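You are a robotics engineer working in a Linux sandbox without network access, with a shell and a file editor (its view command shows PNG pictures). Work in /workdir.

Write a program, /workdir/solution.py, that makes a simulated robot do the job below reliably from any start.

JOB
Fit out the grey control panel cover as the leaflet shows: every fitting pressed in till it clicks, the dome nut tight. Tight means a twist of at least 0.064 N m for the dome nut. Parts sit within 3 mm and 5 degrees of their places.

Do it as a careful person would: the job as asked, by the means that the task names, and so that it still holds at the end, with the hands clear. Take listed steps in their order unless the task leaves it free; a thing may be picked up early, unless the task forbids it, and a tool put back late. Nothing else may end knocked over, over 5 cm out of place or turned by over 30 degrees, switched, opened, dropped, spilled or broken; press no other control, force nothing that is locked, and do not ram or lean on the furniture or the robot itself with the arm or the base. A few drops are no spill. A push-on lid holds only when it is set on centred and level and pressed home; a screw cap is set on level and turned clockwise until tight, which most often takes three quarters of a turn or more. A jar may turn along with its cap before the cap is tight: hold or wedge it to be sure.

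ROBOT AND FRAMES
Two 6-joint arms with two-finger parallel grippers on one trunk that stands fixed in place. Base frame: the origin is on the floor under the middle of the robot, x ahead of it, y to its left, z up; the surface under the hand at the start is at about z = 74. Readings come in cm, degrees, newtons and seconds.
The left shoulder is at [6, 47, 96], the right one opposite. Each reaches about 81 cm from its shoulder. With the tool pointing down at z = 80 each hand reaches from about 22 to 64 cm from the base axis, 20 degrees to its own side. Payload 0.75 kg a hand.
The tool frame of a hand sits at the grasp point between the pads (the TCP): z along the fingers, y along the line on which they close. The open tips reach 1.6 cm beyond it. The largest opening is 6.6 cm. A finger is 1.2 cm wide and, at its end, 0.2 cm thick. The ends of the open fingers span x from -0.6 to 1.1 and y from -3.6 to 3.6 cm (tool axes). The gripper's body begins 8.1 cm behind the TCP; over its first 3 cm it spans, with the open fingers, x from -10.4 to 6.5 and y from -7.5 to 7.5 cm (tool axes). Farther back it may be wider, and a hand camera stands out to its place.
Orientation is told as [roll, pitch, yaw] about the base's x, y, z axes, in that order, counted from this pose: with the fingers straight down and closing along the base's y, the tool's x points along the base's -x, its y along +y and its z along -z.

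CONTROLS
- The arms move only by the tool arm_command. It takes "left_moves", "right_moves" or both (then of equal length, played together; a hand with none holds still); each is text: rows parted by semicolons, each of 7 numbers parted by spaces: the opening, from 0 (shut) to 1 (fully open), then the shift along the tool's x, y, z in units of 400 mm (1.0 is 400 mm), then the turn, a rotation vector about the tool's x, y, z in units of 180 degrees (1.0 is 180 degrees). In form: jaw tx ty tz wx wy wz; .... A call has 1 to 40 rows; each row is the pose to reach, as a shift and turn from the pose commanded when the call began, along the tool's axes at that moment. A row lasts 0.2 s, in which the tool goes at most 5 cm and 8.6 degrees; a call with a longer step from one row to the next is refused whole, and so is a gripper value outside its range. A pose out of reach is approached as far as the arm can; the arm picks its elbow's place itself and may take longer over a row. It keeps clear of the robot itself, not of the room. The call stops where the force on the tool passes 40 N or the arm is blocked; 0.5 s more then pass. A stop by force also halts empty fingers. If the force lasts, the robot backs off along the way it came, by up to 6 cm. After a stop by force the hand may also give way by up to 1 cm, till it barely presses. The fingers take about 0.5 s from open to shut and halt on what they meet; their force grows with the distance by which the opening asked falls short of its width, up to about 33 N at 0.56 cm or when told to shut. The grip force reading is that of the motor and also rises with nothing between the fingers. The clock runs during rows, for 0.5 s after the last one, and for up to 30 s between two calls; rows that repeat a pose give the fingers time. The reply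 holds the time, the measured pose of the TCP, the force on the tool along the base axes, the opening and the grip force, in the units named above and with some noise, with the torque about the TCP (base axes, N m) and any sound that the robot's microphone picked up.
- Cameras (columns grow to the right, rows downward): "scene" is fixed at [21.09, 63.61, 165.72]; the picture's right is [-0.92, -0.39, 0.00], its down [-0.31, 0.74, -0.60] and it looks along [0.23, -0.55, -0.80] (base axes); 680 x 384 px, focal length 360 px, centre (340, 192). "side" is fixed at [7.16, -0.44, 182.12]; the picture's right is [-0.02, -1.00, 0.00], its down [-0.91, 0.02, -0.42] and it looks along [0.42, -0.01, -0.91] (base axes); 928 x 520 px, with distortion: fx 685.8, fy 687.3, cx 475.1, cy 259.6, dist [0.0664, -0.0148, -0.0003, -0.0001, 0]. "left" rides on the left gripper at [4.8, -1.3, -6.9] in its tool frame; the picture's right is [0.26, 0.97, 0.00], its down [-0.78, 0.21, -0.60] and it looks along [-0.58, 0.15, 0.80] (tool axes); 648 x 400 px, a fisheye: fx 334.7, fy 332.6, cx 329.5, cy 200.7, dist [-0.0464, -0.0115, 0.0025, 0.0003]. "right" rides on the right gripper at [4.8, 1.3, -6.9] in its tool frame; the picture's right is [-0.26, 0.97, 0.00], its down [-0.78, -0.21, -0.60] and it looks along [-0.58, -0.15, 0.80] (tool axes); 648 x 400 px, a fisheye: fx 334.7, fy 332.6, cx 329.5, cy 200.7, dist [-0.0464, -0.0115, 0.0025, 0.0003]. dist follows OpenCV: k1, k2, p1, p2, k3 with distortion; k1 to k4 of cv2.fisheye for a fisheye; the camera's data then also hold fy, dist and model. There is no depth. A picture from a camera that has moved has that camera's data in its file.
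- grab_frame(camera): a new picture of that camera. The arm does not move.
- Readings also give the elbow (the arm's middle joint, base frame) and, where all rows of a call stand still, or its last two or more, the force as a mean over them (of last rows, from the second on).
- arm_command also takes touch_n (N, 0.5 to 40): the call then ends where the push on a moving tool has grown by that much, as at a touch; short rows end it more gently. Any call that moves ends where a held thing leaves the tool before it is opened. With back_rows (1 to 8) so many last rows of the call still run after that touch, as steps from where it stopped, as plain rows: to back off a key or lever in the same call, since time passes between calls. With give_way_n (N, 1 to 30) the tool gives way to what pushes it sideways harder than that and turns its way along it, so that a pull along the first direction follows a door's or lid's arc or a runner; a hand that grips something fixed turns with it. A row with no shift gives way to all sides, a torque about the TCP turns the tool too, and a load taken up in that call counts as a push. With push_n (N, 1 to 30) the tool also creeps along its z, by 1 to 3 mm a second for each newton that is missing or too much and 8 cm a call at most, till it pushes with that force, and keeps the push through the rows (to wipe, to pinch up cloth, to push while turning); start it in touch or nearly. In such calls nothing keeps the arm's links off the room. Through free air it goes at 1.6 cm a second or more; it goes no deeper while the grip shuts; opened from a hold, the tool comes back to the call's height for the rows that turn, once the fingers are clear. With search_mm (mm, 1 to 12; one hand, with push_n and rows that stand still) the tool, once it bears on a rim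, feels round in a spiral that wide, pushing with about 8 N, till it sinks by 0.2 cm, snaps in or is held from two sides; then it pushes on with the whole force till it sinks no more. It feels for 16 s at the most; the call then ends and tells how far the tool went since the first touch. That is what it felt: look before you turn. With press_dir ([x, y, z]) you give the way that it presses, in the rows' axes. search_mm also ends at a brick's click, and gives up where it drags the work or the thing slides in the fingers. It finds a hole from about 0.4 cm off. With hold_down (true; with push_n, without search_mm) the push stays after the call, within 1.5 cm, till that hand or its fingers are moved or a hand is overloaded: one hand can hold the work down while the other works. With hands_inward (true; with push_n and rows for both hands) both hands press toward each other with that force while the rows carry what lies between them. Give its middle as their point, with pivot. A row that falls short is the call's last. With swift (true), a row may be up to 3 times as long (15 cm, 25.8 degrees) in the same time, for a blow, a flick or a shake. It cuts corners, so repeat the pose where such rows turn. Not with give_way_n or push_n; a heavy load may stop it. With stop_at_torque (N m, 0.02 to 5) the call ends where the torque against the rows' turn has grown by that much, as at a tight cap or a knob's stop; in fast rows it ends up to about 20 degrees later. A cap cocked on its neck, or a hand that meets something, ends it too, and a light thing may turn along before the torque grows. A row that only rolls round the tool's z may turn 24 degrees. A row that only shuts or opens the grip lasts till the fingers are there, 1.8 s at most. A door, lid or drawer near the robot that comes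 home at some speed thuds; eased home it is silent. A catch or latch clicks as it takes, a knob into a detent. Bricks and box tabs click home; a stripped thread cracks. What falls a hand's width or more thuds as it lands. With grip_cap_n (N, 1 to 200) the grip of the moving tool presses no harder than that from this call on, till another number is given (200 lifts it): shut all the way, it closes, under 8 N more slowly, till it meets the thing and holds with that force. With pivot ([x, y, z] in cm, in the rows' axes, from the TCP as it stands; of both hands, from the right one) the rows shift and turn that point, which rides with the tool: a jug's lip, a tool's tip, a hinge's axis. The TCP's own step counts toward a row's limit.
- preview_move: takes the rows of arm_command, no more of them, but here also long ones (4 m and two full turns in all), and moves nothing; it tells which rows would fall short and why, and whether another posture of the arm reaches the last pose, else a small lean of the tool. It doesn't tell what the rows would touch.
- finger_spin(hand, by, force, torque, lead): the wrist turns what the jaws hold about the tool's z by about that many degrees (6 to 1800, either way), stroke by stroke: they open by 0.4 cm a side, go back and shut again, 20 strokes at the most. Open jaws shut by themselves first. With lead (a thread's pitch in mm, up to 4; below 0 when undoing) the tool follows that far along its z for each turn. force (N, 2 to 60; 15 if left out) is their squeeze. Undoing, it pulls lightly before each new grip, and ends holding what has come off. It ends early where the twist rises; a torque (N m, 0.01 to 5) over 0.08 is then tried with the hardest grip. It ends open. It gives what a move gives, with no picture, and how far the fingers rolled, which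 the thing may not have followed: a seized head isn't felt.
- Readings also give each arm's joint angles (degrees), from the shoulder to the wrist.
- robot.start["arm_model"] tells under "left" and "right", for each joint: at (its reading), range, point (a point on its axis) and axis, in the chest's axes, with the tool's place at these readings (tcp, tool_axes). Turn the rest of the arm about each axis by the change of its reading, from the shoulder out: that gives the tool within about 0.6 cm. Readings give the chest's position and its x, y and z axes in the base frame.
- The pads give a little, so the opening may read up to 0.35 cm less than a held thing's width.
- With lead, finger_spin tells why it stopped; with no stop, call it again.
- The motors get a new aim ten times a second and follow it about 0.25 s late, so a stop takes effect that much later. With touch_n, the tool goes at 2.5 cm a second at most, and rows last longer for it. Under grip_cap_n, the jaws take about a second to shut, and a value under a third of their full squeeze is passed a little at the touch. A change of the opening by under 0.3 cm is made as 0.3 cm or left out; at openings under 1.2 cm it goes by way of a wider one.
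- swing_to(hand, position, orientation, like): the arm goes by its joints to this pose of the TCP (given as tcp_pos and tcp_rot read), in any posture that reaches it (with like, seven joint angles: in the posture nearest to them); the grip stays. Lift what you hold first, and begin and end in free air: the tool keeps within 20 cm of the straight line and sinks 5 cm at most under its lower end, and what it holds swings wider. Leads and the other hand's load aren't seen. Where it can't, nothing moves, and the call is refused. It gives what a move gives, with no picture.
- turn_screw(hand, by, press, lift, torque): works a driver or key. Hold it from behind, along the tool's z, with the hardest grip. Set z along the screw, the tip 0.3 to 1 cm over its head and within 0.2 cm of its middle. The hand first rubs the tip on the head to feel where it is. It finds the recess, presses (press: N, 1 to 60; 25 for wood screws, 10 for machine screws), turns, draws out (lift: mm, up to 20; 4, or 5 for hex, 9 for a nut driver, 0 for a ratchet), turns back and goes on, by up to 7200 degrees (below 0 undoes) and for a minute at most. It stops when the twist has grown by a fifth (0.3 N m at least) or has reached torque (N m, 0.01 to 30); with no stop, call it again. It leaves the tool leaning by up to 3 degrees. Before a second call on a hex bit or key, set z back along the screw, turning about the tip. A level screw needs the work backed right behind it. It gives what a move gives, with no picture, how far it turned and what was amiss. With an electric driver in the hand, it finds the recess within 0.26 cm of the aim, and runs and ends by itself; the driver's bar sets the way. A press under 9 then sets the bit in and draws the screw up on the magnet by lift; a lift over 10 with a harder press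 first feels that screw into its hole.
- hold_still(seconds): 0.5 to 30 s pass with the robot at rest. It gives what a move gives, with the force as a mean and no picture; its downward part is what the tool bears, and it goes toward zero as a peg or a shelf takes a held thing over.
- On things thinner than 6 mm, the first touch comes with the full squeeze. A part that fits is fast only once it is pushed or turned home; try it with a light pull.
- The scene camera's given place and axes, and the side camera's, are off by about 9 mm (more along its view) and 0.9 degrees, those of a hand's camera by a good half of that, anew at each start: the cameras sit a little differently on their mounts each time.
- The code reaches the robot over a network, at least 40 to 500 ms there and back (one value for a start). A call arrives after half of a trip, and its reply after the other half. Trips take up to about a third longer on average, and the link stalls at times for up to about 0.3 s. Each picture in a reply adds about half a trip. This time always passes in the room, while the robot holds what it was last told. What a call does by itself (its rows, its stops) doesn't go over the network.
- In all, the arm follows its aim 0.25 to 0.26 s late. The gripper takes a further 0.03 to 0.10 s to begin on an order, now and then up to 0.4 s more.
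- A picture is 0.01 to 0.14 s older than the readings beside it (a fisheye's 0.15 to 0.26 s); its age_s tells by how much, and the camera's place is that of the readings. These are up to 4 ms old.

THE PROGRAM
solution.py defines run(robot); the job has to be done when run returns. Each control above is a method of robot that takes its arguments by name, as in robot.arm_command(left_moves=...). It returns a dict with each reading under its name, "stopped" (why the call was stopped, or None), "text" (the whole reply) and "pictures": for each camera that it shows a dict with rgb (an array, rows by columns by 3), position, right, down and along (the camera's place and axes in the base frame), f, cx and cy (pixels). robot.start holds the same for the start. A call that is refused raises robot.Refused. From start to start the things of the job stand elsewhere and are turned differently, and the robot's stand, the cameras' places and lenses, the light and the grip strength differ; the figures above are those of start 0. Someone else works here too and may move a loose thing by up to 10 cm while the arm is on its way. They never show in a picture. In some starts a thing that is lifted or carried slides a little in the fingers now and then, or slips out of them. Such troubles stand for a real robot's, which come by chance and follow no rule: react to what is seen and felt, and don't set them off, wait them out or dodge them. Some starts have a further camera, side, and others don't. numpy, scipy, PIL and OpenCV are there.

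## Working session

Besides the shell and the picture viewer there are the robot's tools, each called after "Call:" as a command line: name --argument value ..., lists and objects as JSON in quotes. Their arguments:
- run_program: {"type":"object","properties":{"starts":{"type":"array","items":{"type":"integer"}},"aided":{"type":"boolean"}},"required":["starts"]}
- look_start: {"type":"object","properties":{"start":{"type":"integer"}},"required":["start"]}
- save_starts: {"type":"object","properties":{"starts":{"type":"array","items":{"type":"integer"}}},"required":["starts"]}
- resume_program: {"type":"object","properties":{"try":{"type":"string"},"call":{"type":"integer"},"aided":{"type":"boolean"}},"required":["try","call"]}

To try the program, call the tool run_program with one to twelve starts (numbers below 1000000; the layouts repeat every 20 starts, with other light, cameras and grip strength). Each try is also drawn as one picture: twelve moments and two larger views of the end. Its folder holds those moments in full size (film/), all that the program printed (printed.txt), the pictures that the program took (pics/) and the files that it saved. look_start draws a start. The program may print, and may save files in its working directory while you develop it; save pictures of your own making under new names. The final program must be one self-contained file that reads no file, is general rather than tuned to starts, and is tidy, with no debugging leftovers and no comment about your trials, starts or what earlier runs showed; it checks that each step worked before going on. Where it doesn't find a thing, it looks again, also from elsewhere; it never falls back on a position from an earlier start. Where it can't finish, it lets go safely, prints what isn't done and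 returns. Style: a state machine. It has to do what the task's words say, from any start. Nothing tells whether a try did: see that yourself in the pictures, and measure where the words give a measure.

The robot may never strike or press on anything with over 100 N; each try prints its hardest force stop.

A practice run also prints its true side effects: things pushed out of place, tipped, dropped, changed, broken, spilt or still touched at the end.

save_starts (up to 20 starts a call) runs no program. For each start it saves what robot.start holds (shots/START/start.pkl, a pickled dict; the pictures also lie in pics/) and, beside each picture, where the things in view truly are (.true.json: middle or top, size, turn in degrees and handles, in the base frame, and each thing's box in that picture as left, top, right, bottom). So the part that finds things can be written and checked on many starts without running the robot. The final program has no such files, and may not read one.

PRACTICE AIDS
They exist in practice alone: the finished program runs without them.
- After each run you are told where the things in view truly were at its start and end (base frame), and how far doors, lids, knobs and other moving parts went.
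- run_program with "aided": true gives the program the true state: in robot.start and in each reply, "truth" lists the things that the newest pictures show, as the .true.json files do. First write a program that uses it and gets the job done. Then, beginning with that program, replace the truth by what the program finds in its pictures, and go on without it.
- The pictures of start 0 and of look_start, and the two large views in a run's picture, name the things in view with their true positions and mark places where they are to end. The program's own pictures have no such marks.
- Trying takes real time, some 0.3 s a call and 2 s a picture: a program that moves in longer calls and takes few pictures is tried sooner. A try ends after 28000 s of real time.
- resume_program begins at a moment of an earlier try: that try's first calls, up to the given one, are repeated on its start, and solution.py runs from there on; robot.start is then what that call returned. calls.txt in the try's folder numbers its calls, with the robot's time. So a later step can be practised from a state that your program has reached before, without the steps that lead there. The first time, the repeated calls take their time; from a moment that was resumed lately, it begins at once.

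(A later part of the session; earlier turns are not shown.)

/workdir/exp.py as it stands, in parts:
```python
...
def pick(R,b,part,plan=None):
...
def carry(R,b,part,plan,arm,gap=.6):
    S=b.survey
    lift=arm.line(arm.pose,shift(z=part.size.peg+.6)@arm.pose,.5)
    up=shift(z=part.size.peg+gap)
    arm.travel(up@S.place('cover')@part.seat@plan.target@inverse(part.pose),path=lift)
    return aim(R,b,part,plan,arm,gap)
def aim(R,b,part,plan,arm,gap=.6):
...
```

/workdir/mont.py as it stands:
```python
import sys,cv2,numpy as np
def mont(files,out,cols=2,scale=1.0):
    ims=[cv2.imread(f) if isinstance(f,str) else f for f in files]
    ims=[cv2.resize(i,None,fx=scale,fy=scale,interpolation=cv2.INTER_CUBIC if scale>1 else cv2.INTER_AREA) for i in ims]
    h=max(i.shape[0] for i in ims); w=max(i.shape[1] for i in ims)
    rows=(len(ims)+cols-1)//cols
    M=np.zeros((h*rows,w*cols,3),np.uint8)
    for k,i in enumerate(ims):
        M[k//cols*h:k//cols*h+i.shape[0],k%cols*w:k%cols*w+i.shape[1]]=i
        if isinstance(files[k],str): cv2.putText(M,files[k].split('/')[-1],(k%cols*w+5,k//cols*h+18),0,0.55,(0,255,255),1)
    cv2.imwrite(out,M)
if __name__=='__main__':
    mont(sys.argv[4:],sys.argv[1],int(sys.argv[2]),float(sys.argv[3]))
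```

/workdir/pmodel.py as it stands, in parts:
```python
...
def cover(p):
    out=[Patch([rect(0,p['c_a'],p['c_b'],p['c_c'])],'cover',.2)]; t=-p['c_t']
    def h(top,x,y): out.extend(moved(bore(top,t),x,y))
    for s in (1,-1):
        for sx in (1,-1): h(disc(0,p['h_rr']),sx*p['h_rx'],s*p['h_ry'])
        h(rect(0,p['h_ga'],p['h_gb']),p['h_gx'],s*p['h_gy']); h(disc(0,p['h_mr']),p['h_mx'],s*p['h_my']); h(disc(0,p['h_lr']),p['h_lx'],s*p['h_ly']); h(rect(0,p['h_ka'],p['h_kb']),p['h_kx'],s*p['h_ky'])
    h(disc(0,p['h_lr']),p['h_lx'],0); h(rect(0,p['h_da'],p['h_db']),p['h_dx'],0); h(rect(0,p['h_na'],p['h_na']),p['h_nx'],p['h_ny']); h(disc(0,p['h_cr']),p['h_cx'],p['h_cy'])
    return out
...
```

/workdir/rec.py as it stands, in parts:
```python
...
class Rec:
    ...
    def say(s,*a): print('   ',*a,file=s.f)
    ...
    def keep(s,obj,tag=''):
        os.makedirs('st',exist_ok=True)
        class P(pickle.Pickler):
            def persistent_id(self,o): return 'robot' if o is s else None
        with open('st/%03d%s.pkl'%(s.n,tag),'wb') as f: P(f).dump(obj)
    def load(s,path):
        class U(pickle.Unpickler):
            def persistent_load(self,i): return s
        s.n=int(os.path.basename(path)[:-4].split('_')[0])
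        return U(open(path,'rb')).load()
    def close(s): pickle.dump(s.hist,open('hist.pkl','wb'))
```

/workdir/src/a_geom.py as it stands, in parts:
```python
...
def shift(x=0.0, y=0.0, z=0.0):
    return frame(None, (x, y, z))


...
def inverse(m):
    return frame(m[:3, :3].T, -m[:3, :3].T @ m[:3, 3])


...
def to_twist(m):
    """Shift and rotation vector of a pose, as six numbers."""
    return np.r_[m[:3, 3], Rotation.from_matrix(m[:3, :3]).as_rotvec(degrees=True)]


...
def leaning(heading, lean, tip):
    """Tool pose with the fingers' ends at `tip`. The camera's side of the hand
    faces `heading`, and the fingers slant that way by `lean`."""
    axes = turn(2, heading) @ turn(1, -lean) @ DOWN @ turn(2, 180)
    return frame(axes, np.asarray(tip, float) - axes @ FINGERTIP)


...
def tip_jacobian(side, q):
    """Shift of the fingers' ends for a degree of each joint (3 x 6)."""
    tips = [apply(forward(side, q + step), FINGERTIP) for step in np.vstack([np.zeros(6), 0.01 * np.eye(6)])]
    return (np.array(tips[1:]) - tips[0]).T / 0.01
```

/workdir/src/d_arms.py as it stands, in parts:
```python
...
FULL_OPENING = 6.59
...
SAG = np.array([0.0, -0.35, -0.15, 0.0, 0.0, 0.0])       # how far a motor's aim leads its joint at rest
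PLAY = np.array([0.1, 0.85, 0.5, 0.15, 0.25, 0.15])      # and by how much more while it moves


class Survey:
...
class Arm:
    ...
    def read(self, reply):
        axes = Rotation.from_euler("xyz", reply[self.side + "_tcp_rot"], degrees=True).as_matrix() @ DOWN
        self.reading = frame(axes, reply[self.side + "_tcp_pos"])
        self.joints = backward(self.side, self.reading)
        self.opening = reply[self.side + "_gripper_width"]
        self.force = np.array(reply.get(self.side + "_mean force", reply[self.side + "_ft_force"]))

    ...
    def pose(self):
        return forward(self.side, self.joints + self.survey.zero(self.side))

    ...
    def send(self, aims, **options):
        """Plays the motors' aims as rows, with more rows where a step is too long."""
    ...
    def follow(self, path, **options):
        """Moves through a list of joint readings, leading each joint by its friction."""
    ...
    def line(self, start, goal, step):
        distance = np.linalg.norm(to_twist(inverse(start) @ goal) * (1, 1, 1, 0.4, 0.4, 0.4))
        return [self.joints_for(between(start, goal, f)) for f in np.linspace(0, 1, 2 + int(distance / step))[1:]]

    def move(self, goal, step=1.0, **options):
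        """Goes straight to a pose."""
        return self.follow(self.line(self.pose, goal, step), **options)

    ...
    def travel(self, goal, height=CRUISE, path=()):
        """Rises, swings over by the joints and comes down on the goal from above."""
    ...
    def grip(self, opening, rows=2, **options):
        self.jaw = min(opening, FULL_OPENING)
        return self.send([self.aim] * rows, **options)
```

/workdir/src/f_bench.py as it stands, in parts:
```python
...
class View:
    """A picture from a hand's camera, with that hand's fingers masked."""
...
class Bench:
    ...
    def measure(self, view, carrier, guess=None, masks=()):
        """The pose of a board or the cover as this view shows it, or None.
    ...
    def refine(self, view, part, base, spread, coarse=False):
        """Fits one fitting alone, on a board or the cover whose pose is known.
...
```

View /workdir/v/m1.png

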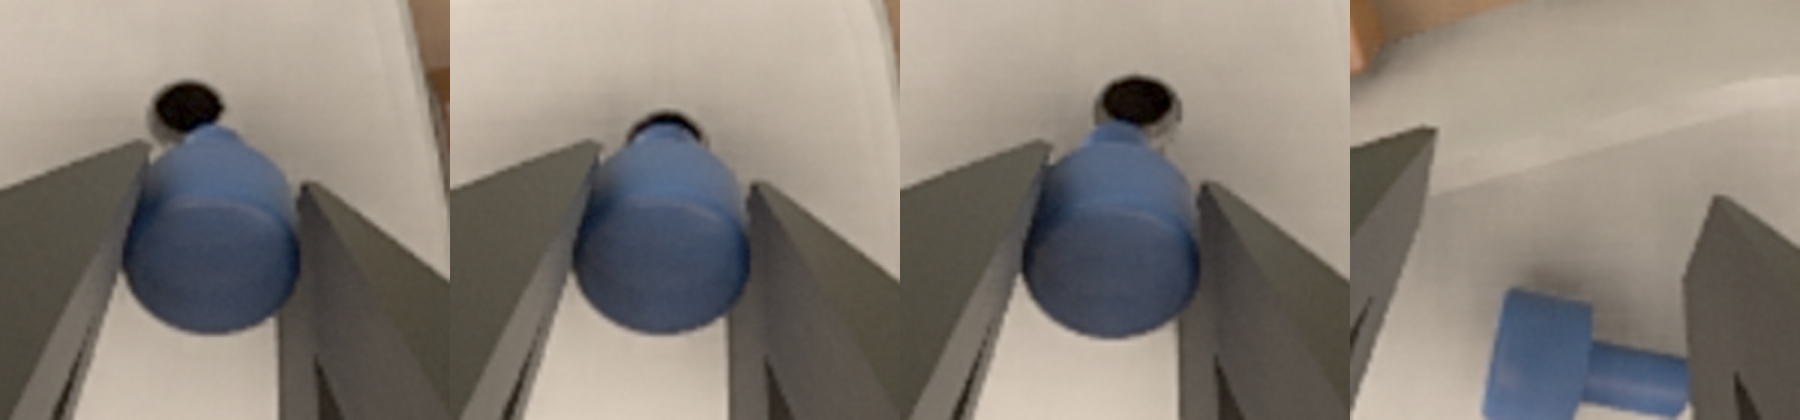

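```bash
cd /workdir; cat runs/006_start0/calls.txt | head -20; python3 - <<'E'
s=open('/workdir/src/d_arms.py').read()
s=s.replace('''# and by how much more while it moves
''','''# and by how much more while it moves
STIFFNESS = np.array([43.0, 265.0, 227.0, 10.4, 37.0, 10.4])     # of the joints, N m per radian
''')
s+='''
    def yielding(self, force):
        """How far the joints give, in degrees, when the fingertips push with a force (N)."""
        lever = tip_jacobian(self.side, self.joints) * 0.573
        return np.degrees(lever.T @ force / STIFFNESS)
'''
open('/workdir/src/d_arms.py','w').write(s)
E
cat >> exp.py <<'E'
def rel(arm,part,plan,seat): return to_twist(plan.target@inverse(seat)@arm.pose@part.pose@inverse(plan.target))
def insert(R,b,part,plan,arm,seat,tries=6):
    peg=part.size.peg
    at=lambda z: shift(z=z)@seat@inverse(part.pose)
    for k in range(tries):
        r=rel(arm,part,plan,seat)
        if k or np.hypot(*r[:2])>.15 or np.abs(r[3:]).max()>1.5:
            if k: arm.move(shift(z=.6)@arm.pose,.3)
            arm.move(at(peg+.35)); R.say('above',rel(arm,part,plan,seat))
        path=arm.line(arm.pose,at(peg+.15),.3)+arm.line(at(peg+.15),at(peg-.6),.15)
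        arm.follow(path); r=rel(arm,part,plan,seat); R.say('landed',r,'depth %.2f'%(peg-r[2]))
        if peg-r[2]>.3: return True
    return False
def press(R,b,part,plan,arm,seat,forces=(8,16,24,30)):
    goal=seat@inverse(part.pose)
    rep=arm.move(goal,.2); R.say('home',rel(arm,part,plan,seat))
    a0=arm.aim.copy(); q0=arm.joints.copy(); prev=0
    for F in forces:
        if 'click' in rep['text']: break
        rep=arm.send([a0+arm.yielding((0,0,-f)) for f in (prev+(F-prev)/2,F,F,F)]); prev=F
        R.say('F',F,rel(arm,part,plan,seat),'dq',arm.joints-q0,'lead',arm.aim-arm.joints,'T',rep[arm.side+'_wrist_torque'])
    click='click' in rep['text']
    if prev: arm.send([a0+arm.yielding((0,0,-prev/2)),a0,a0])
    return click
def release(R,b,part,plan,arm,seat):
    arm.grip(plan.grasp.width+1.0); part.carrier='cover'; part.pose=part.seat
    arm.move(shift(z=part.size.height+.8)@arm.pose)
    v=View(R,arm); cover=b.measure(v,'cover'); pose,sc=b.refine(v,part,cover,(.1,.1,.3,2,2,1e-3 if part.round else 2),True); R.show(v,'seated')
    R.say('seated %.2f'%sc,to_twist(inverse(cover@part.seat)@pose))
def park(b,side): b.arms[side].travel(leaning(180+(-15 if side=='left' else 15),0,(40,OUTWARD[side]*36,90)))
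def show(R,b,part,arm,tag,first=True):
    o=OUTWARD[arm.side]; other=b.arms['right' if o>0 else 'left']
    lift=arm.line(arm.pose,shift(z=part.size.peg+.6)@arm.pose,.5)
    H=leaning(180-o*50,-20,(40,o*2,92)); arm.travel(H,path=lift,height=90)
    P=(arm.pose@part.pose)[:3,3]; az=o*55; d=np.array([math.cos(math.radians(az)),math.sin(math.radians(az)),0])
    other.jaw=FULL_OPENING
    other.travel(leaning(180+az,-45,P-d*(5.5+max(part.size.half))+(0,0,-2.0)),height=88)
    v=View(R,other); pickle.dump((v.picture.data,inverse(v.camera)@arm.pose@part.pose,part.kind,inverse(v.camera)@arm.pose,arm.opening),open('show_%s.pkl'%tag,'wb'))
    other.move(shift(*(-d*8))@other.pose,3); park(b,other.side)
E
cat > solution.py <<'E'
import sys; sys.path.insert(0,'/workdir')
from exp import *
def run(robot):
    R=Rec(robot)
    try:
        b,part,plan=R.load('/workdir/runs/006_start0/st/009.pkl'); arm=b.arms[plan.side]; arm.read(robot.start)
        for n in (1,0,4):
            if n!=1: part=b.parts[n]; plan,arm=pick(R,b,part); R.keep((b,part,plan))
            if n==4: show(R,b,part,arm,str(n))
            seat=carry(R,b,part,plan,arm); R.keep((b,part,plan,seat))
            if not insert(R,b,part,plan,arm,seat): break
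            R.keep((b,part,plan,seat))
            press(R,b,part,plan,arm,seat); release(R,b,part,plan,arm,seat); R.keep(b)
    except Exception: R.say(traceback.format_exc()); print('failed')
    R.close()
E
```

```text
1 4.2 s arm_command
2 7.0 s arm_command
3 7.4 s grab_frame
4 8.4 s grab_frame
5 13.2 s arm_command
6 13.5 s grab_frame
7 15.2 s arm_command
8 16.7 s arm_command
9 18.1 s arm_command
10 23.2 s arm_command
11 23.5 s grab_frame
12 25.2 s arm_command
13 25.6 s grab_frame
14 44.2 s arm_command
15 44.6 s grab_frame
16 46.4 s arm_command
17 48.3 s arm_command
18 48.7 s grab_frame
```

Call:
resume_program --try "006_start0" --call 9

```text
start 0: the program ran to its end; ended at 123 s after 52 calls; force stops 0; side effects: none; picture: runs/007_start0/film.png
truly, at the start (base frame, cm): stop collar middle [51.7, -39.4, 76.2], turned -89.0 degrees; display bezel middle [58.4, 46.4, 76.2], turned -90.0 degrees; vent grille middle [58.4, 35.9, 76.2], turned -90.0 degrees; vent grille middle [59.4, -27.0, 76.2], turned -89.0 degrees; lamp lens middle [52.3, -25.6, 76.4], turned -89.0 degrees; lamp lens middle [51.3, 34.5, 76.4], turned -90.0 degrees; lamp lens middle [51.4, 40.0, 76.4], turned -90.0 degrees; push key middle [46.0, 35.5, 76.2], turned -90.0 degrees; push key middle [47.1, -26.8, 76.2], turned -89.0 degrees; rubber grommet middle [51.4, 47.0, 76.2], turned -90.0 degrees; rubber grommet middle [52.5, -31.6, 76.2], turned -89.0 degrees; cable gland middle [45.7, 42.0, 76.5], turned -90.0 degrees; push rivet middle [41.0, 35.0, 76.0], turned -90.0 degrees; push rivet middle [40.9, 40.0, 76.0], turned -90.0 degrees; push rivet middle [42.0, -26.4, 76.0], turned -89.0 degrees; push rivet middle [42.2, -31.4, 76.0], turned -89.0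 degrees
truly, at the end (base frame, cm): stop collar middle [51.7, -39.4, 76.2], turned -89.0 degrees; display bezel middle [58.4, 46.4, 76.2], turned -90.0 degrees; vent grille middle [58.7, 14.5, 79.2], turned -90.0 degrees; vent grille middle [59.4, -27.0, 76.2], turned -89.0 degrees; lamp lens middle [52.3, -25.6, 76.4], turned -89.0 degrees; lamp lens middle [51.3, 34.5, 76.4], turned -90.0 degrees; lamp lens middle [51.4, 40.0, 76.4], turned -90.0 degrees; push key middle [46.0, 35.5, 76.2], turned -90.0 degrees; push key middle [47.1, -26.8, 76.2], turned -89.0 degrees; rubber grommet middle [51.4, 47.0, 76.2], turned -90.0 degrees; rubber grommet middle [52.5, -31.6, 76.2], turned -89.0 degrees; cable gland middle [45.7, 42.0, 76.5], turned -90.0 degrees; push rivet middle [61.1, 19.8, 79.1], turned -100.0 degrees; push rivet middle [45.5, 19.8, 79.1], turned -110.0 degrees; push rivet middle [42.0, -26.4, 76.0], turned -89.0 degrees; push rivet middle [42.2, -31.4, 76.0], turned -89.0 degrees
```

```bash
cd /workdir; cat runs/007_start0/dev.txt; python3 mont.py v/m1.png 3 0.66 $(ls runs/007_start0/ov/*.jpg | grep -E "held|seated")
```

```text
#10 t=23.2 w=12 arm_command  l rows 21 p[45.82, 19.52, 82.84] F[3.2, -1.8, 3.9] w1.45 g33
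#11 t=23.2 w=16 grab_frame {'camera': 'left'}
    cover 0.95 held 0.48 slid [ 0.03 -0.04  0.    0.06  0.04  0.01] vs survey [-0.02 -0.02 -0.03 -0.13 -0.15 -0.08]
    off [ 0.28  0.15 -0.14  0.43  0.28  0.09]
#12 t=25.2 w=21 arm_command  l rows 2 p[45.54, 19.48, 82.62] F[11.4, -8.1, -3.8] w1.45 g33
    above [-0.01  0.1   1.53  0.23  0.39  0.04]
#13 t=27.7 w=25 arm_command  l rows 8 p[45.58, 19.39, 81.76] F[2.7, -0.8, 3.8] w1.45 g33
    landed [ 0.03 -0.03  0.67 -0.12 -0.35  0.07] depth 0.63
#14 t=29.6 w=29 arm_command  l rows 5 p[45.53, 19.44, 81.25] F[-11.1, 6.7, 5.9] w1.45 g34
    home [-0.04  0.03  0.16  0.05  0.04 -0.14]
#15 t=31.2 w=34 arm_command  l rows 4 p[45.57, 19.4, 81.22] F[-6.39, 3.69, 14.62] w1.45 g33
    F 8 [ 0.01 -0.01  0.14  0.09 -0.1  -0.15] dq [-0.06  0.07 -0.07  0.14 -0.09 -0.13] lead [ 0.09  1.38  0.49  0.26 -0.27  0.21] T [0.0, 0.03, -0.01]
#16 t=32.9 w=37 arm_command  l rows 4 p[45.52, 19.41, 81.07] F[-7.28, 3.64, 20.39] w1.45 g33
      >> heard: snap
    F 16 [-0.02  0.02  0.    0.67 -0.28 -0.74] dq [-0.32  0.27 -0.13  0.82 -0.03 -0.17] lead [ 0.35  2.02  1.07  0.11 -0.28  0.25] T [-0.14, -0.16, 0.0]
#17 t=34.5 w=42 arm_command  l rows 4 p[45.53, 19.42, 80.99] F[3.33, -3.81, 28.61] w1.45 g33
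    F 24 [-0.    0.03 -0.07  0.71 -0.4  -0.95] dq [-0.35  0.31 -0.04  0.94 -0.25 -0.05] lead [ 0.38  2.8   1.49  0.29 -0.04  0.14] T [0.27, 0.33, -0.11]
#18 t=36.2 w=48 arm_command  l rows 4 p[45.52, 19.42, 80.95] F[-4.2, 0.11, 32.95] w1.45 g33
    F 30 [-0.    0.03 -0.11  0.88 -0.49 -1.15] dq [-0.43  0.36 -0.04  1.18 -0.26 -0.07] lead [0.47 3.38 1.88 0.34 0.01 0.16] T [-0.17, -0.06, -0.05]
#19 t=37.8 w=55 arm_command  l rows 3 p[45.54, 19.43, 81.05] F[-4.9, 3.4, 5.7] w1.45 g33
#20 t=39.3 w=60 arm_command  l rows 2 p[45.65, 19.34, 81.05] F[-0.37, 0.23, 4.95] w2.54 g0
#21 t=40.8 w=64 arm_command  l rows 3 p[45.63, 19.31, 82.71] F[-0.4, 0.0, -7.0] w2.54 g0
#22 t=40.8 w=66 grab_frame {'camera': 'left'}
    seated 0.74 [0.01 0.   0.01 0.08 0.1  0.  ]
    PICK rivet left Grasp(heading=0, lean=-15, tip=(0, 0, 0.3294095225512604), width=1.55, cost=0.0)
#23 t=46.5 w=74 arm_command  l rows 19 p[41.04, 35.47, 80.28] F[2.1, -1.4, 4.7] w2.94 g0
#24 t=46.5 w=77 grab_frame {'camera': 'left'}
    score 0.87 0.82 local [-0.  0.  0.  0. -0.  0.] vs survey [-0.05 -0.05  0.02 -0.28  0.16 -0.13] miss [-0.04 -0.06  0.05 -0.21 -0.37  0.06]
#25 t=48.7 w=81 arm_command  l rows 3 p[41.01, 35.63, 78.39] F[-4.2, 1.7, 4.2] w2.94 g0
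    settled True [-0.11  0.02 -0.07]
#26 t=50.1 w=87 arm_command  l rows 2 p[41.03, 35.65, 78.35] F[-6.17, 1.25, 3.97] w1.41 g33
    opening 1.41 want 1.55 moved [ 0.02  0.02 -0.04]
#27 t=56.2 w=109 arm_command  l rows 26 p[61.18, 20.15, 83.09] F[3.8, -2.1, 4.3] w1.41 g33
#28 t=56.2 w=114 grab_frame {'camera': 'left'}
    cover 0.94 held 0.09 slid [-0. -0.  0.  0. -0.  0.] vs survey [ 0.02 -0.01 -0.04 -0.17  0.28 -0.08]
    off [ 0.18  0.06 -0.24  0.71 -0.18  0.15]
#29 t=58.1 w=118 arm_command  l rows 2 p[60.94, 20.07, 82.71] F[22.8, -9.9, -4.0] w1.41 g33
    above [-0.1  -0.05  1.25  0.18  0.34 -0.1 ]
#30 t=60.4 w=128 arm_command  l rows 7 p[60.98, 20.17, 82.13] F[-1.9, 0.0, 4.3] w1.41 g33
    landed [-0.07  0.02  0.67 -0.21  0.07  0.11] depth 0.63
#31 t=62.4 w=133 arm_command  l rows 5 p[61.07, 20.18, 81.63] F[-6.2, 2.7, 4.2] w1.41 g33
    home [ 0.02  0.01  0.17 -0.14 -0.17 -0.1 ]
#32 t=64.0 w=139 arm_command  l rows 4 p[61.09, 20.16, 81.55] F[-5.45, 1.85, 11.26] w1.41 g33
    F 8 [ 0.07  0.01  0.11  0.47 -0.46 -0.5 ] dq [-0.2   0.15 -0.17  0.72  0.02 -0.03] lead [0.1  1.58 0.41 0.39 0.55 0.05] T [-0.11, -0.27, 0.02]
#33 t=65.7 w=147 arm_command  l rows 4 p[60.97, 20.18, 81.43] F[-3.56, 0.28, 16.85] w1.41 g33
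      >> heard: snap
    F 16 [-0.04  0.07  0.01  1.25 -0.41 -0.77] dq [-0.43  0.26 -0.26  1.51  0.39 -0.26] lead [0.33 2.54 1.2  0.3  0.9  0.29] T [-0.21, -0.37, 0.01]
#34 t=67.4 w=154 arm_command  l rows 4 p[60.91, 20.17, 81.36] F[-1.82, -0.46, 21.78] w1.41 g32
    F 24 [-0.09  0.08 -0.05  1.65 -0.28 -0.95] dq [-0.54  0.42 -0.52  1.84  0.78 -0.3 ] lead [0.44 3.43 2.14 0.47 1.19 0.33] T [-0.14, -0.44, -0.01]
#35 t=69.2 w=163 arm_command  l rows 4 p[60.88, 20.18, 81.29] F[13.32, -8.16, 28.52] w1.43 g33
    F 30 [-0.12  0.1  -0.11  1.87 -0.27 -1.09] dq [-0.6   0.48 -0.52  2.03  0.82 -0.28] lead [0.5  4.16 2.65 0.65 1.63 0.31] T [0.1, 0.09, -0.1]
#36 t=70.7 w=170 arm_command  l rows 3 p[61.03, 20.14, 81.41] F[-17.4, 7.5, 4.1] w1.43 g33
#37 t=72.1 w=175 arm_command  l rows 2 p[61.12, 20.19, 81.4] F[-16.72, 7.9, 3.53] w2.52 g0
#38 t=73.6 w=178 arm_command  l rows 3 p[61.13, 20.21, 82.79] F[3.7, -1.4, -7.5] w2.52 g0
#39 t=73.6 w=182 grab_frame {'camera': 'left'}
    seated 0.62 [-0.01  0.    0.01 -0.09 -0.06  0.  ]
    PICK grille left Grasp(heading=180, lean=-15, tip=(0, 0, 0.3294095225512604), width=5.54, cost=0.831)
#40 t=78.6 w=193 arm_command  l rows 17 p[58.27, 36.29, 80.38] F[2.7, -0.5, 3.9] w6.59 g0
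#41 t=78.6 w=197 grab_frame {'camera': 'left'}
    score 0.79 0.74 local [ 0.   -0.   -0.   -0.01 -0.02 -0.16] vs survey [ 0.01  0.   -0.01 -0.28  0.21 -0.11] miss [-0.03 -0.04  0.25  0.03 -0.15 -0.08]
#42 t=80.9 w=200 arm_command  l rows 3 p[58.32, 36.35, 78.43] F[1.7, -1.4, 4.9] w6.59 g0
    settled True [ 0.01 -0.05  0.03]
#43 t=82.9 w=205 arm_command  l rows 2 p[58.31, 36.39, 78.33] F[3.46, -1.06, 6.04] w5.48 g33
    opening 5.48 want 5.54 moved [ 0.    0.04 -0.09]
#44 t=89.2 w=218 arm_command  l rows 27 p[39.74, 1.48, 93.7] F[1.8, -1.7, 4.9] w5.48 g33
#45 t=93.7 w=225 arm_command  r rows 18 p[35.47, -6.81, 90.0] F[0.2, 2.3, 4.5] w6.59 g0
#46 t=93.7 w=227 grab_frame {'camera': 'right'}
#47 t=96.0 w=230 arm_command  r rows 4 p[30.94, -13.24, 90.61] F[7.1, 8.2, -3.2] w6.59 g0
#48 t=100.1 w=238 arm_command  r rows 16 p[39.6, -36.59, 91.35] F[2.2, 0.4, 5.3] w6.59 g0
#49 t=105.2 w=246 arm_command  l rows 21 p[58.5, 14.3, 82.67] F[3.7, -1.8, 3.6] w5.48 g33
#50 t=105.2 w=249 grab_frame {'camera': 'left'}
    cover 0.80 held 0.63 slid [ 0.1  -0.02 -0.07 -0.16 -0.89  0.07] vs survey [ 0.09 -0.05 -0.01 -0.18  0.18 -0.16]
    off [ 0.11 -0.22 -0.23 -0.26 -1.09  0.02]
#51 t=107.1 w=252 arm_command  l rows 2 p[58.32, 14.48, 82.59] F[-18.5, 12.5, 0.2] w5.48 g33
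    above [-0.13 -0.01  1.27 -0.13  0.35  0.12]
#52 t=109.5 w=258 arm_command  l rows 7 p[58.52, 14.6, 81.75] F[1.9, -1.1, 4.5] w5.48 g34
    landed [ 0.09  0.1   0.45  0.18 -0.22 -0.04] depth 0.55
#53 t=111.2 w=262 arm_command  l rows 4 p[58.49, 14.61, 81.48] F[-10.3, 7.5, 4.7] w5.48 g33
    home [ 0.06  0.1   0.18  0.17 -0.12  0.04]
#54 t=112.9 w=268 arm_command  l rows 4 p[58.52, 14.6, 81.43] F[7.58, -4.46, 12.89] w5.48 g33
    F 8 [ 0.07  0.08  0.11 -0.23  0.17  0.05] dq [ 0.17  0.12 -0.15 -0.58  0.01  0.32] lead [-0.29  1.55  1.19 -0.18  0.23 -0.44] T [0.36, 0.01, -0.05]
#55 t=114.5 w=273 arm_command  l rows 4 p[58.51, 14.61, 81.31] F[-0.55, 0.85, 17.1] w5.48 g33
      >> heard: snap
    F 16 [ 0.06  0.09 -0.01 -0.24  0.27  0.15] dq [ 0.19  0.24 -0.18 -0.63 -0.01  0.24] lead [-0.3   2.49  1.9  -0.45  0.83 -0.35] T [0.02, -0.54, -0.14]
#56 t=116.2 w=277 arm_command  l rows 4 p[58.53, 14.61, 81.28] F[11.03, -7.03, 26.27] w5.48 g33
    F 24 [ 0.07  0.09 -0.05 -0.45  0.36  0.2 ] dq [ 0.27  0.28 -0.18 -0.87 -0.08  0.32] lead [-0.38  3.53  2.59 -0.6   1.49 -0.42] T [0.42, -0.22, -0.16]
#57 t=117.9 w=280 arm_command  l rows 4 p[58.5, 14.59, 81.24] F[17.06, -9.92, 30.19] w5.48 g33
    F 30 [ 0.03  0.06 -0.09 -0.56  0.44  0.38] dq [ 0.27  0.29 -0.13 -0.97 -0.12  0.16] lead [-0.38  4.32  3.05 -0.66  1.97 -0.25] T [0.39, -0.21, -0.18]
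#58 t=119.3 w=284 arm_command  l rows 3 p[58.51, 14.6, 81.29] F[1.9, 0.2, 11.6] w5.48 g33
#59 t=120.6 w=287 arm_command  l rows 2 p[58.53, 14.63, 81.16] F[12.57, -7.58, 5.93] w6.55 g0
#60 t=122.1 w=289 arm_command  l rows 3 p[58.37, 14.64, 82.51] F[1.7, 0.1, -7.0] w6.57 g0
#61 t=122.1 w=291 grab_frame {'camera': 'left'}
    seated 0.66 [ 0.04 -0.01 -0.03 -0.61 -0.27 -0.47]
```

View /workdir/v/m1.png

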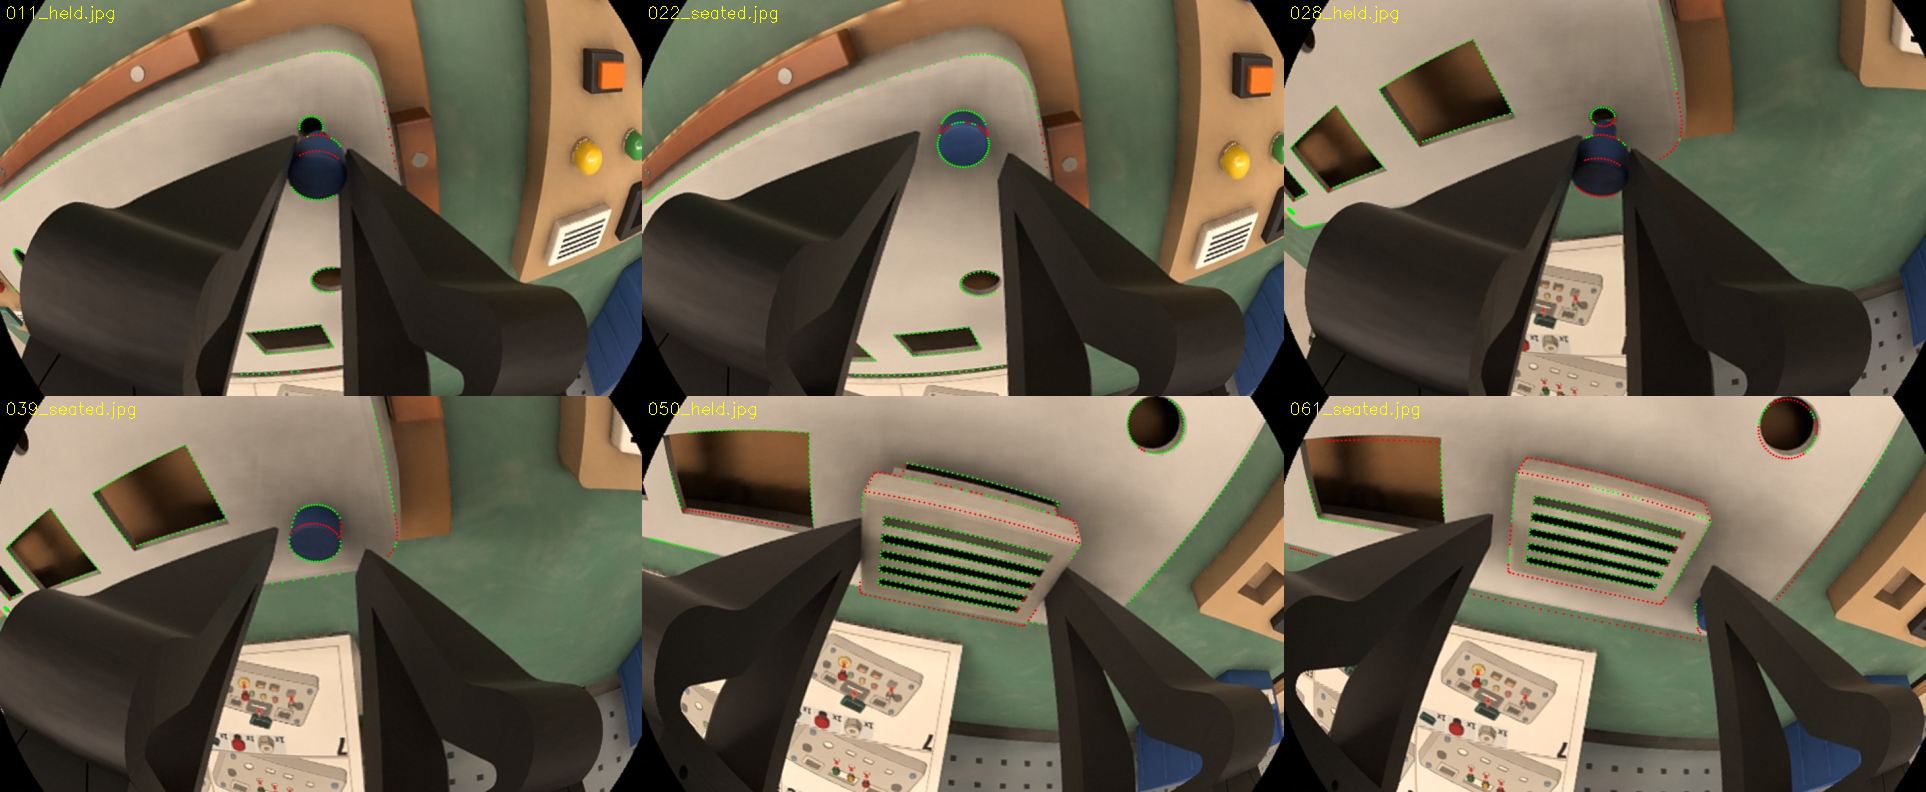

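```bash
cd /workdir && wc -l src/*.py *.py && cat src/a_geom.py src/b_model.py
```

```text
  108 src/a_geom.py
  110 src/b_model.py
  321 src/c_vision.py
  162 src/d_arms.py
   85 src/e_kit.py
  116 src/f_bench.py
   55 ba.py
   20 cam.py
   46 dev.py
   87 exp.py
   48 fing.py
   20 fit0.py
   38 kin.py
   11 lib.py
   13 mont.py
   68 pmodel.py
   38 rec.py
   15 solution.py
   15 t1.py
   30 t2.py
   28 t3.py
   22 t4.py
   11 t5.py
 1467 total
# ---------------------------------------------------------------- geometry
# Poses are 4 x 4 matrices; lengths are in cm and angles in degrees.

DOWN = np.diag([-1.0, 1.0, -1.0])           # tool axes at roll = pitch = yaw = 0


def turn(axis, angle):
    """Rotation matrix about the x (0), y (1) or z (2) axis."""
    c, s = math.cos(math.radians(angle)), math.sin(math.radians(angle))
    i, j = (axis + 1) % 3, (axis + 2) % 3
    m = np.eye(3)
    m[i, i], m[i, j], m[j, i], m[j, j] = c, -s, s, c
    return m


def frame(rotation=None, origin=(0.0, 0.0, 0.0)):
    m = np.eye(4)
    if rotation is not None:
        m[:3, :3] = rotation
    m[:3, 3] = origin
    return m


def shift(x=0.0, y=0.0, z=0.0):
    return frame(None, (x, y, z))


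def level(x, y, z, yaw=0.0):
    return frame(turn(2, yaw), (x, y, z))


def inverse(m):
    return frame(m[:3, :3].T, -m[:3, :3].T @ m[:3, 3])


def apply(m, points):
    return np.asarray(points, float) @ m[:3, :3].T + m[:3, 3]


def to_twist(m):
    """Shift and rotation vector of a pose, as six numbers."""
    return np.r_[m[:3, 3], Rotation.from_matrix(m[:3, :3]).as_rotvec(degrees=True)]


def from_twist(twist):
    return frame(Rotation.from_rotvec(twist[3:], degrees=True).as_matrix(), twist[:3])


def yaw_of(m):
    return math.degrees(math.atan2(m[1, 0] - m[0, 1], m[0, 0] + m[1, 1]))


def tilt_of(m):
    return math.degrees(math.acos(min(1.0, max(-1.0, m[2, 2]))))


def wrap(angle, period=360.0):
    return (angle + period / 2) % period - period / 2


def leaning(heading, lean, tip):
    """Tool pose with the fingers' ends at `tip`. The camera's side of the hand
    faces `heading`, and the fingers slant that way by `lean`."""
    axes = turn(2, heading) @ turn(1, -lean) @ DOWN @ turn(2, 180)
    return frame(axes, np.asarray(tip, float) - axes @ FINGERTIP)


def between(a, b, fraction):
    """The pose that lies part of the way from a to b."""
    axes = a[:3, :3] @ from_twist(to_twist(inverse(a) @ b) * fraction)[:3, :3]
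    return frame(axes, a[:3, 3] + (b[:3, 3] - a[:3, 3]) * fraction)


# The joints, from the shoulder out: waist, upper arm, elbow, forearm roll, wrist pitch, wrist roll.
UPPER_ARM, FOREARM, HAND = 30.594, 30.0, 19.974
SHOULDER = {"left": np.array([6.0, 47.0, 96.0]), "right": np.array([6.0, -47.0, 96.0])}
WRIST_TO_TOOL = np.array([[0.0, 0, 1], [0, 1, 0], [-1, 0, 0]])


def forward(side, q):
    upper = turn(2, q[0]) @ turn(1, q[1])
    fore = upper @ turn(1, q[2])
    hand = fore @ turn(0, q[3]) @ turn(1, q[4]) @ turn(0, q[5])
    return frame(hand @ WRIST_TO_TOOL,
                 SHOULDER[side] + UPPER_ARM * upper[:, 0] + FOREARM * fore[:, 0] + HAND * hand[:, 0])


def stretch(side, pose):
    """Distance from the shoulder to the wrist."""
    return np.linalg.norm(pose[:3, 3] - HAND * pose[:3, 2] - SHOULDER[side])


def backward(side, pose):
    """Joint angles for a tool pose, with the elbow up and the wrist bent down."""
    wrist = pose[:3, 3] - HAND * pose[:3, 2] - SHOULDER[side]
    distance = np.linalg.norm(wrist)
    bend = math.acos(np.clip((distance ** 2 - UPPER_ARM ** 2 - FOREARM ** 2) / (2 * UPPER_ARM * FOREARM), -1, 0.995))
    rise = math.asin(wrist[2] / distance) + math.atan2(FOREARM * math.sin(bend), UPPER_ARM + FOREARM * math.cos(bend))
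    arm = np.degrees([math.atan2(wrist[1], wrist[0]), -rise, bend])
    m = (turn(2, arm[0]) @ turn(1, arm[1] + arm[2])).T @ pose[:3, :3] @ WRIST_TO_TOOL.T
    return np.r_[arm, np.degrees([math.atan2(m[1, 0], -m[2, 0]), math.acos(np.clip(m[0, 0], -1, 1)),
                                  math.atan2(m[0, 1], m[0, 2])])]


def tip_jacobian(side, q):
    """Shift of the fingers' ends for a degree of each joint (3 x 6)."""
    tips = [apply(forward(side, q + step), FINGERTIP) for step in np.vstack([np.zeros(6), 0.01 * np.eye(6)])]
    return (np.array(tips[1:]) - tips[0]).T / 0.01
# ------------------------------------------------------------------ shapes
# A fitting's frame lies in the middle of the face that it rests on, with z up
# and x as on its board. Boards and cover have theirs on their top face.

COLOURS = {
    "table": (124, 143, 116), "finger": (42, 38, 34), "cover": (215, 195, 175), "dark": (35, 22, 12),
    "board": (196, 150, 105), "board side": (99, 77, 56), "glass": (53, 71, 64), "green": (70, 143, 63),
    "black": (70, 61, 57), "black side": (38, 29, 23), "white": (283, 278, 264), "white side": (181, 154, 129),
    "steel": (279, 254, 227), "steel side": (149, 126, 103), "grey": (119, 112, 108), "grey side": (64, 56, 51),
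    "orange": (265, 156, 67), "orange side": (137, 61, 11), "blue": (93, 124, 190), "blue side": (39, 43, 60),
    "teal": (69, 166, 159), "teal side": (48, 89, 78), "yellow": (269, 211, 43), "yellow side": (170, 120, 9),
    "red": (202, 53, 41), "red side": (116, 43, 25),
}

Patch = namedtuple("Patch", "shapes colour trust", defaults=(1.0,))


def disc(z, radius, corners=28):
    angles = np.linspace(0, 2 * np.pi, corners, endpoint=False)
    radius *= 1.004 if corners > 8 else 1.0
    return np.column_stack([radius * np.cos(angles), radius * np.sin(angles), np.full(corners, float(z))])


def oblong(z, half_x, half_y, corner=0.0):
    points = []
    for quarter, (sx, sy) in enumerate(((1, 1), (-1, 1), (-1, -1), (1, -1))):
        for a in np.linspace(0, np.pi / 2, 1 if corner == 0 else 3 if corner < 0.5 else 5) + quarter * np.pi / 2:
            points.append((sx * (half_x - corner) + corner * np.cos(a), sy * (half_y - corner) + corner * np.sin(a), z))
    return np.array(points, float)


def at_height(points, z):
    return points * (1, 1, 0) + (0, 0, z)


def block(top, base, colour, trust=1.0):
    return [Patch([np.vstack([top, at_height(top, base)])], colour + " side", 0.6 * trust), Patch([top], colour, trust)]


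def bore(top, base, colour="dark"):
    return [Patch([top, at_height(top, base)], colour)]


def placed(patches, pose):
    return [p._replace(shapes=[apply(pose, s) for s in p.shapes]) for p in patches]


def lamp(colour):
    rings = [disc(0.885 + 0.775 * math.sin(a), 0.935 * math.cos(a)) for a in np.radians([0, 20, 40, 60, 78])]
    return [Patch([np.vstack([disc(0.3, 0.935)] + rings)], colour)]


LOOKS = {
    "rivet": block(disc(0.95, 0.775), 0, "blue"),
    "grille": block(oblong(0.93, 2.0, 2.77, 0.1), 0, "white")
    + [Patch([oblong(0.93, 0.14, 2.18) + (0.597 * k, 0, 0)], "black side", 0.5) for k in range(-2, 3)],
    "grommet": block(disc(0.98, 1.345), 0, "black"),
    "red lamp": lamp("red"), "yellow lamp": lamp("yellow"), "green lamp": lamp("green"),
    "key": block(oblong(0.89, 1.165, 1.55, 0.12), 0, "black") + block(oblong(1.28, 0.735, 1.12, 0.1), 0.89, "orange"),
    "gland": block(oblong(0.92, 1.27, 1.27, 0.15), 0, "grey") + block(disc(1.82, 0.8), 0.92, "grey", 0.5)
    + [Patch([disc(1.82, 0.365)], "black side", 0.3)],
    "collar": block(disc(0.88, 2.185), 0, "yellow") + [Patch([disc(0.88, 0.92)], "yellow side")]
    + bore(disc(0.88, 0.92), -0.6),
    "bezel": block(oblong(0.955, 2.775, 4.48, 0.3), 0, "black") + bore(oblong(0.955, 1.59, 3.19), -0.8, "board side"),
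    "nut": [Patch([np.vstack([disc(0, 1.37, 6), disc(0.67, 1.37, 6), disc(1.8, 1.15)])], "steel side", 0.5),
            Patch([disc(1.8, 1.15)], "steel"), Patch([disc(1.8, 0.38)], "board side")],
    "stop button": [Patch([np.vstack([disc(0.3, 1.585), disc(1.5, 1.585)])], "red side"),
                    Patch([np.vstack([disc(1.5, 1.585), disc(1.8, 0.8)])], "red")],
    "window": block(oblong(0.9, 2.075, 3.75, 0.15), 0, "teal") + [Patch([oblong(0.9, 1.485, 3.21)], "glass")],
}

BOARDS = {
    "left": placed(block(oblong(0, 12.16, 10.46, 0.8), -2, "board", 0.5), shift(-7.53, 6.01)),
    "right": placed(block(oblong(0, 12.16, 10.46, 0.8), -2, "board", 0.5), shift(-7.53, -6.01)),
}
COVER = [Patch([oblong(0, 10.27, 17.3, 1.7)], "cover", 0.2)]

# The fittings in the leaflet's order: step, kind, board, place on it, place in the cover.
KIT = (
    (2, "rivet", "left", (-17.3, -1.0), (7.8, 14.8)), (2, "rivet", "left", (-17.5, 4.0), (-7.8, 14.8)),
    (2, "rivet", "right", (-17.3, 1.0), (7.8, -14.8)), (2, "rivet", "right", (-17.3, -4.0), (-7.8, -14.8)),
    (3, "grille", "left", (0.0, 0.0), (5.3, 9.5)), (3, "grommet", "left", (-7.0, 11.0), (0.0, 13.5)),
    (3, "grille", "right", (0.0, 0.0), (5.3, -9.5)), (3, "grommet", "right", (-7.0, -4.5), (0.0, -13.5)),
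    (4, "red lamp", "right", (-7.0, 1.5), (-0.6, 4.5)), (4, "green lamp", "left", (-7.0, 4.0), (-0.6, -4.5)),
    (4, "yellow lamp", "left", (-7.0, -1.5), (-0.6, 0.0)),
    (5, "key", "left", (-12.3, -0.5), (-6.2, 2.6)), (5, "key", "right", (-12.3, 0.5), (-6.2, -2.6)),
    (6, "gland", "left", (-12.7, 6.0), (-5.2, 9.0)), (6, "bezel", "left", (0.0, 10.5), (5.3, 0.0)),
    (6, "collar", "right", (-8.0, -12.2), (-5.2, -9.0)),
    (7, "nut", "left", (-15.0, 12.2), (-5.2, 9.0)), (7, "stop button", "right", (-15.5, -11.5), (-5.2, -9.0)),
    (7, "window", "right", (0.0, -11.0), (5.3, 0.0)),
)
HOLES = {
    "rivet": disc(0, 0.395), "grille": oblong(0, 1.52, 2.42), "grommet": disc(0, 0.96), "red lamp": disc(0, 0.77),
    "yellow lamp": disc(0, 0.77), "green lamp": disc(0, 0.77), "key": oblong(0, 0.865, 1.27),
    "gland": oblong(0, 0.915, 0.915), "bezel": oblong(0, 2.11, 3.93), "collar": disc(0, 1.36),
}

FINGERTIP = np.array([0.28, 0.0, 1.62])      # middle of the fingers' ends, in the tool's frame


def fingers(opening):
    """Both fingers in the tool's frame: a wedge, its round knuckle and its root."""
    wedge = [(x, y, 1.62) for x in (0.78, -0.22) for y in (0.0, 0.17)]
    wedge += [(1.93, 0.62, -4.09), (1.82, 2.47, -3.65), (-3.31, 0.85, -6.93), (-3.31, 2.8, -6.93),
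              (1.24, 0.8, -6.13), (1.24, 2.8, -6.13)]
    knuckle = [(1.62 + 1.08 * math.cos(a), y, -5.02 + 1.08 * math.sin(a))
               for a in np.radians([-60, -30, 0, 20, 40, 60, 80, 180]) for y in (0.75, 2.53)]
    root = [(x, y, z) for x, z in ((1.85, -6.1), (-2.1, -5.9), (-2.3, -9.0), (1.85, -8.0)) for y in (0.9, 3.5)]
    return [Patch([(np.array(points) + (0, opening / 2, 0)) * (1, side, 1)], "finger", trust)
            for side in (1, -1) for points, trust in ((wedge, 1.0), (knuckle, 0.3), (root, 0.0))]
```

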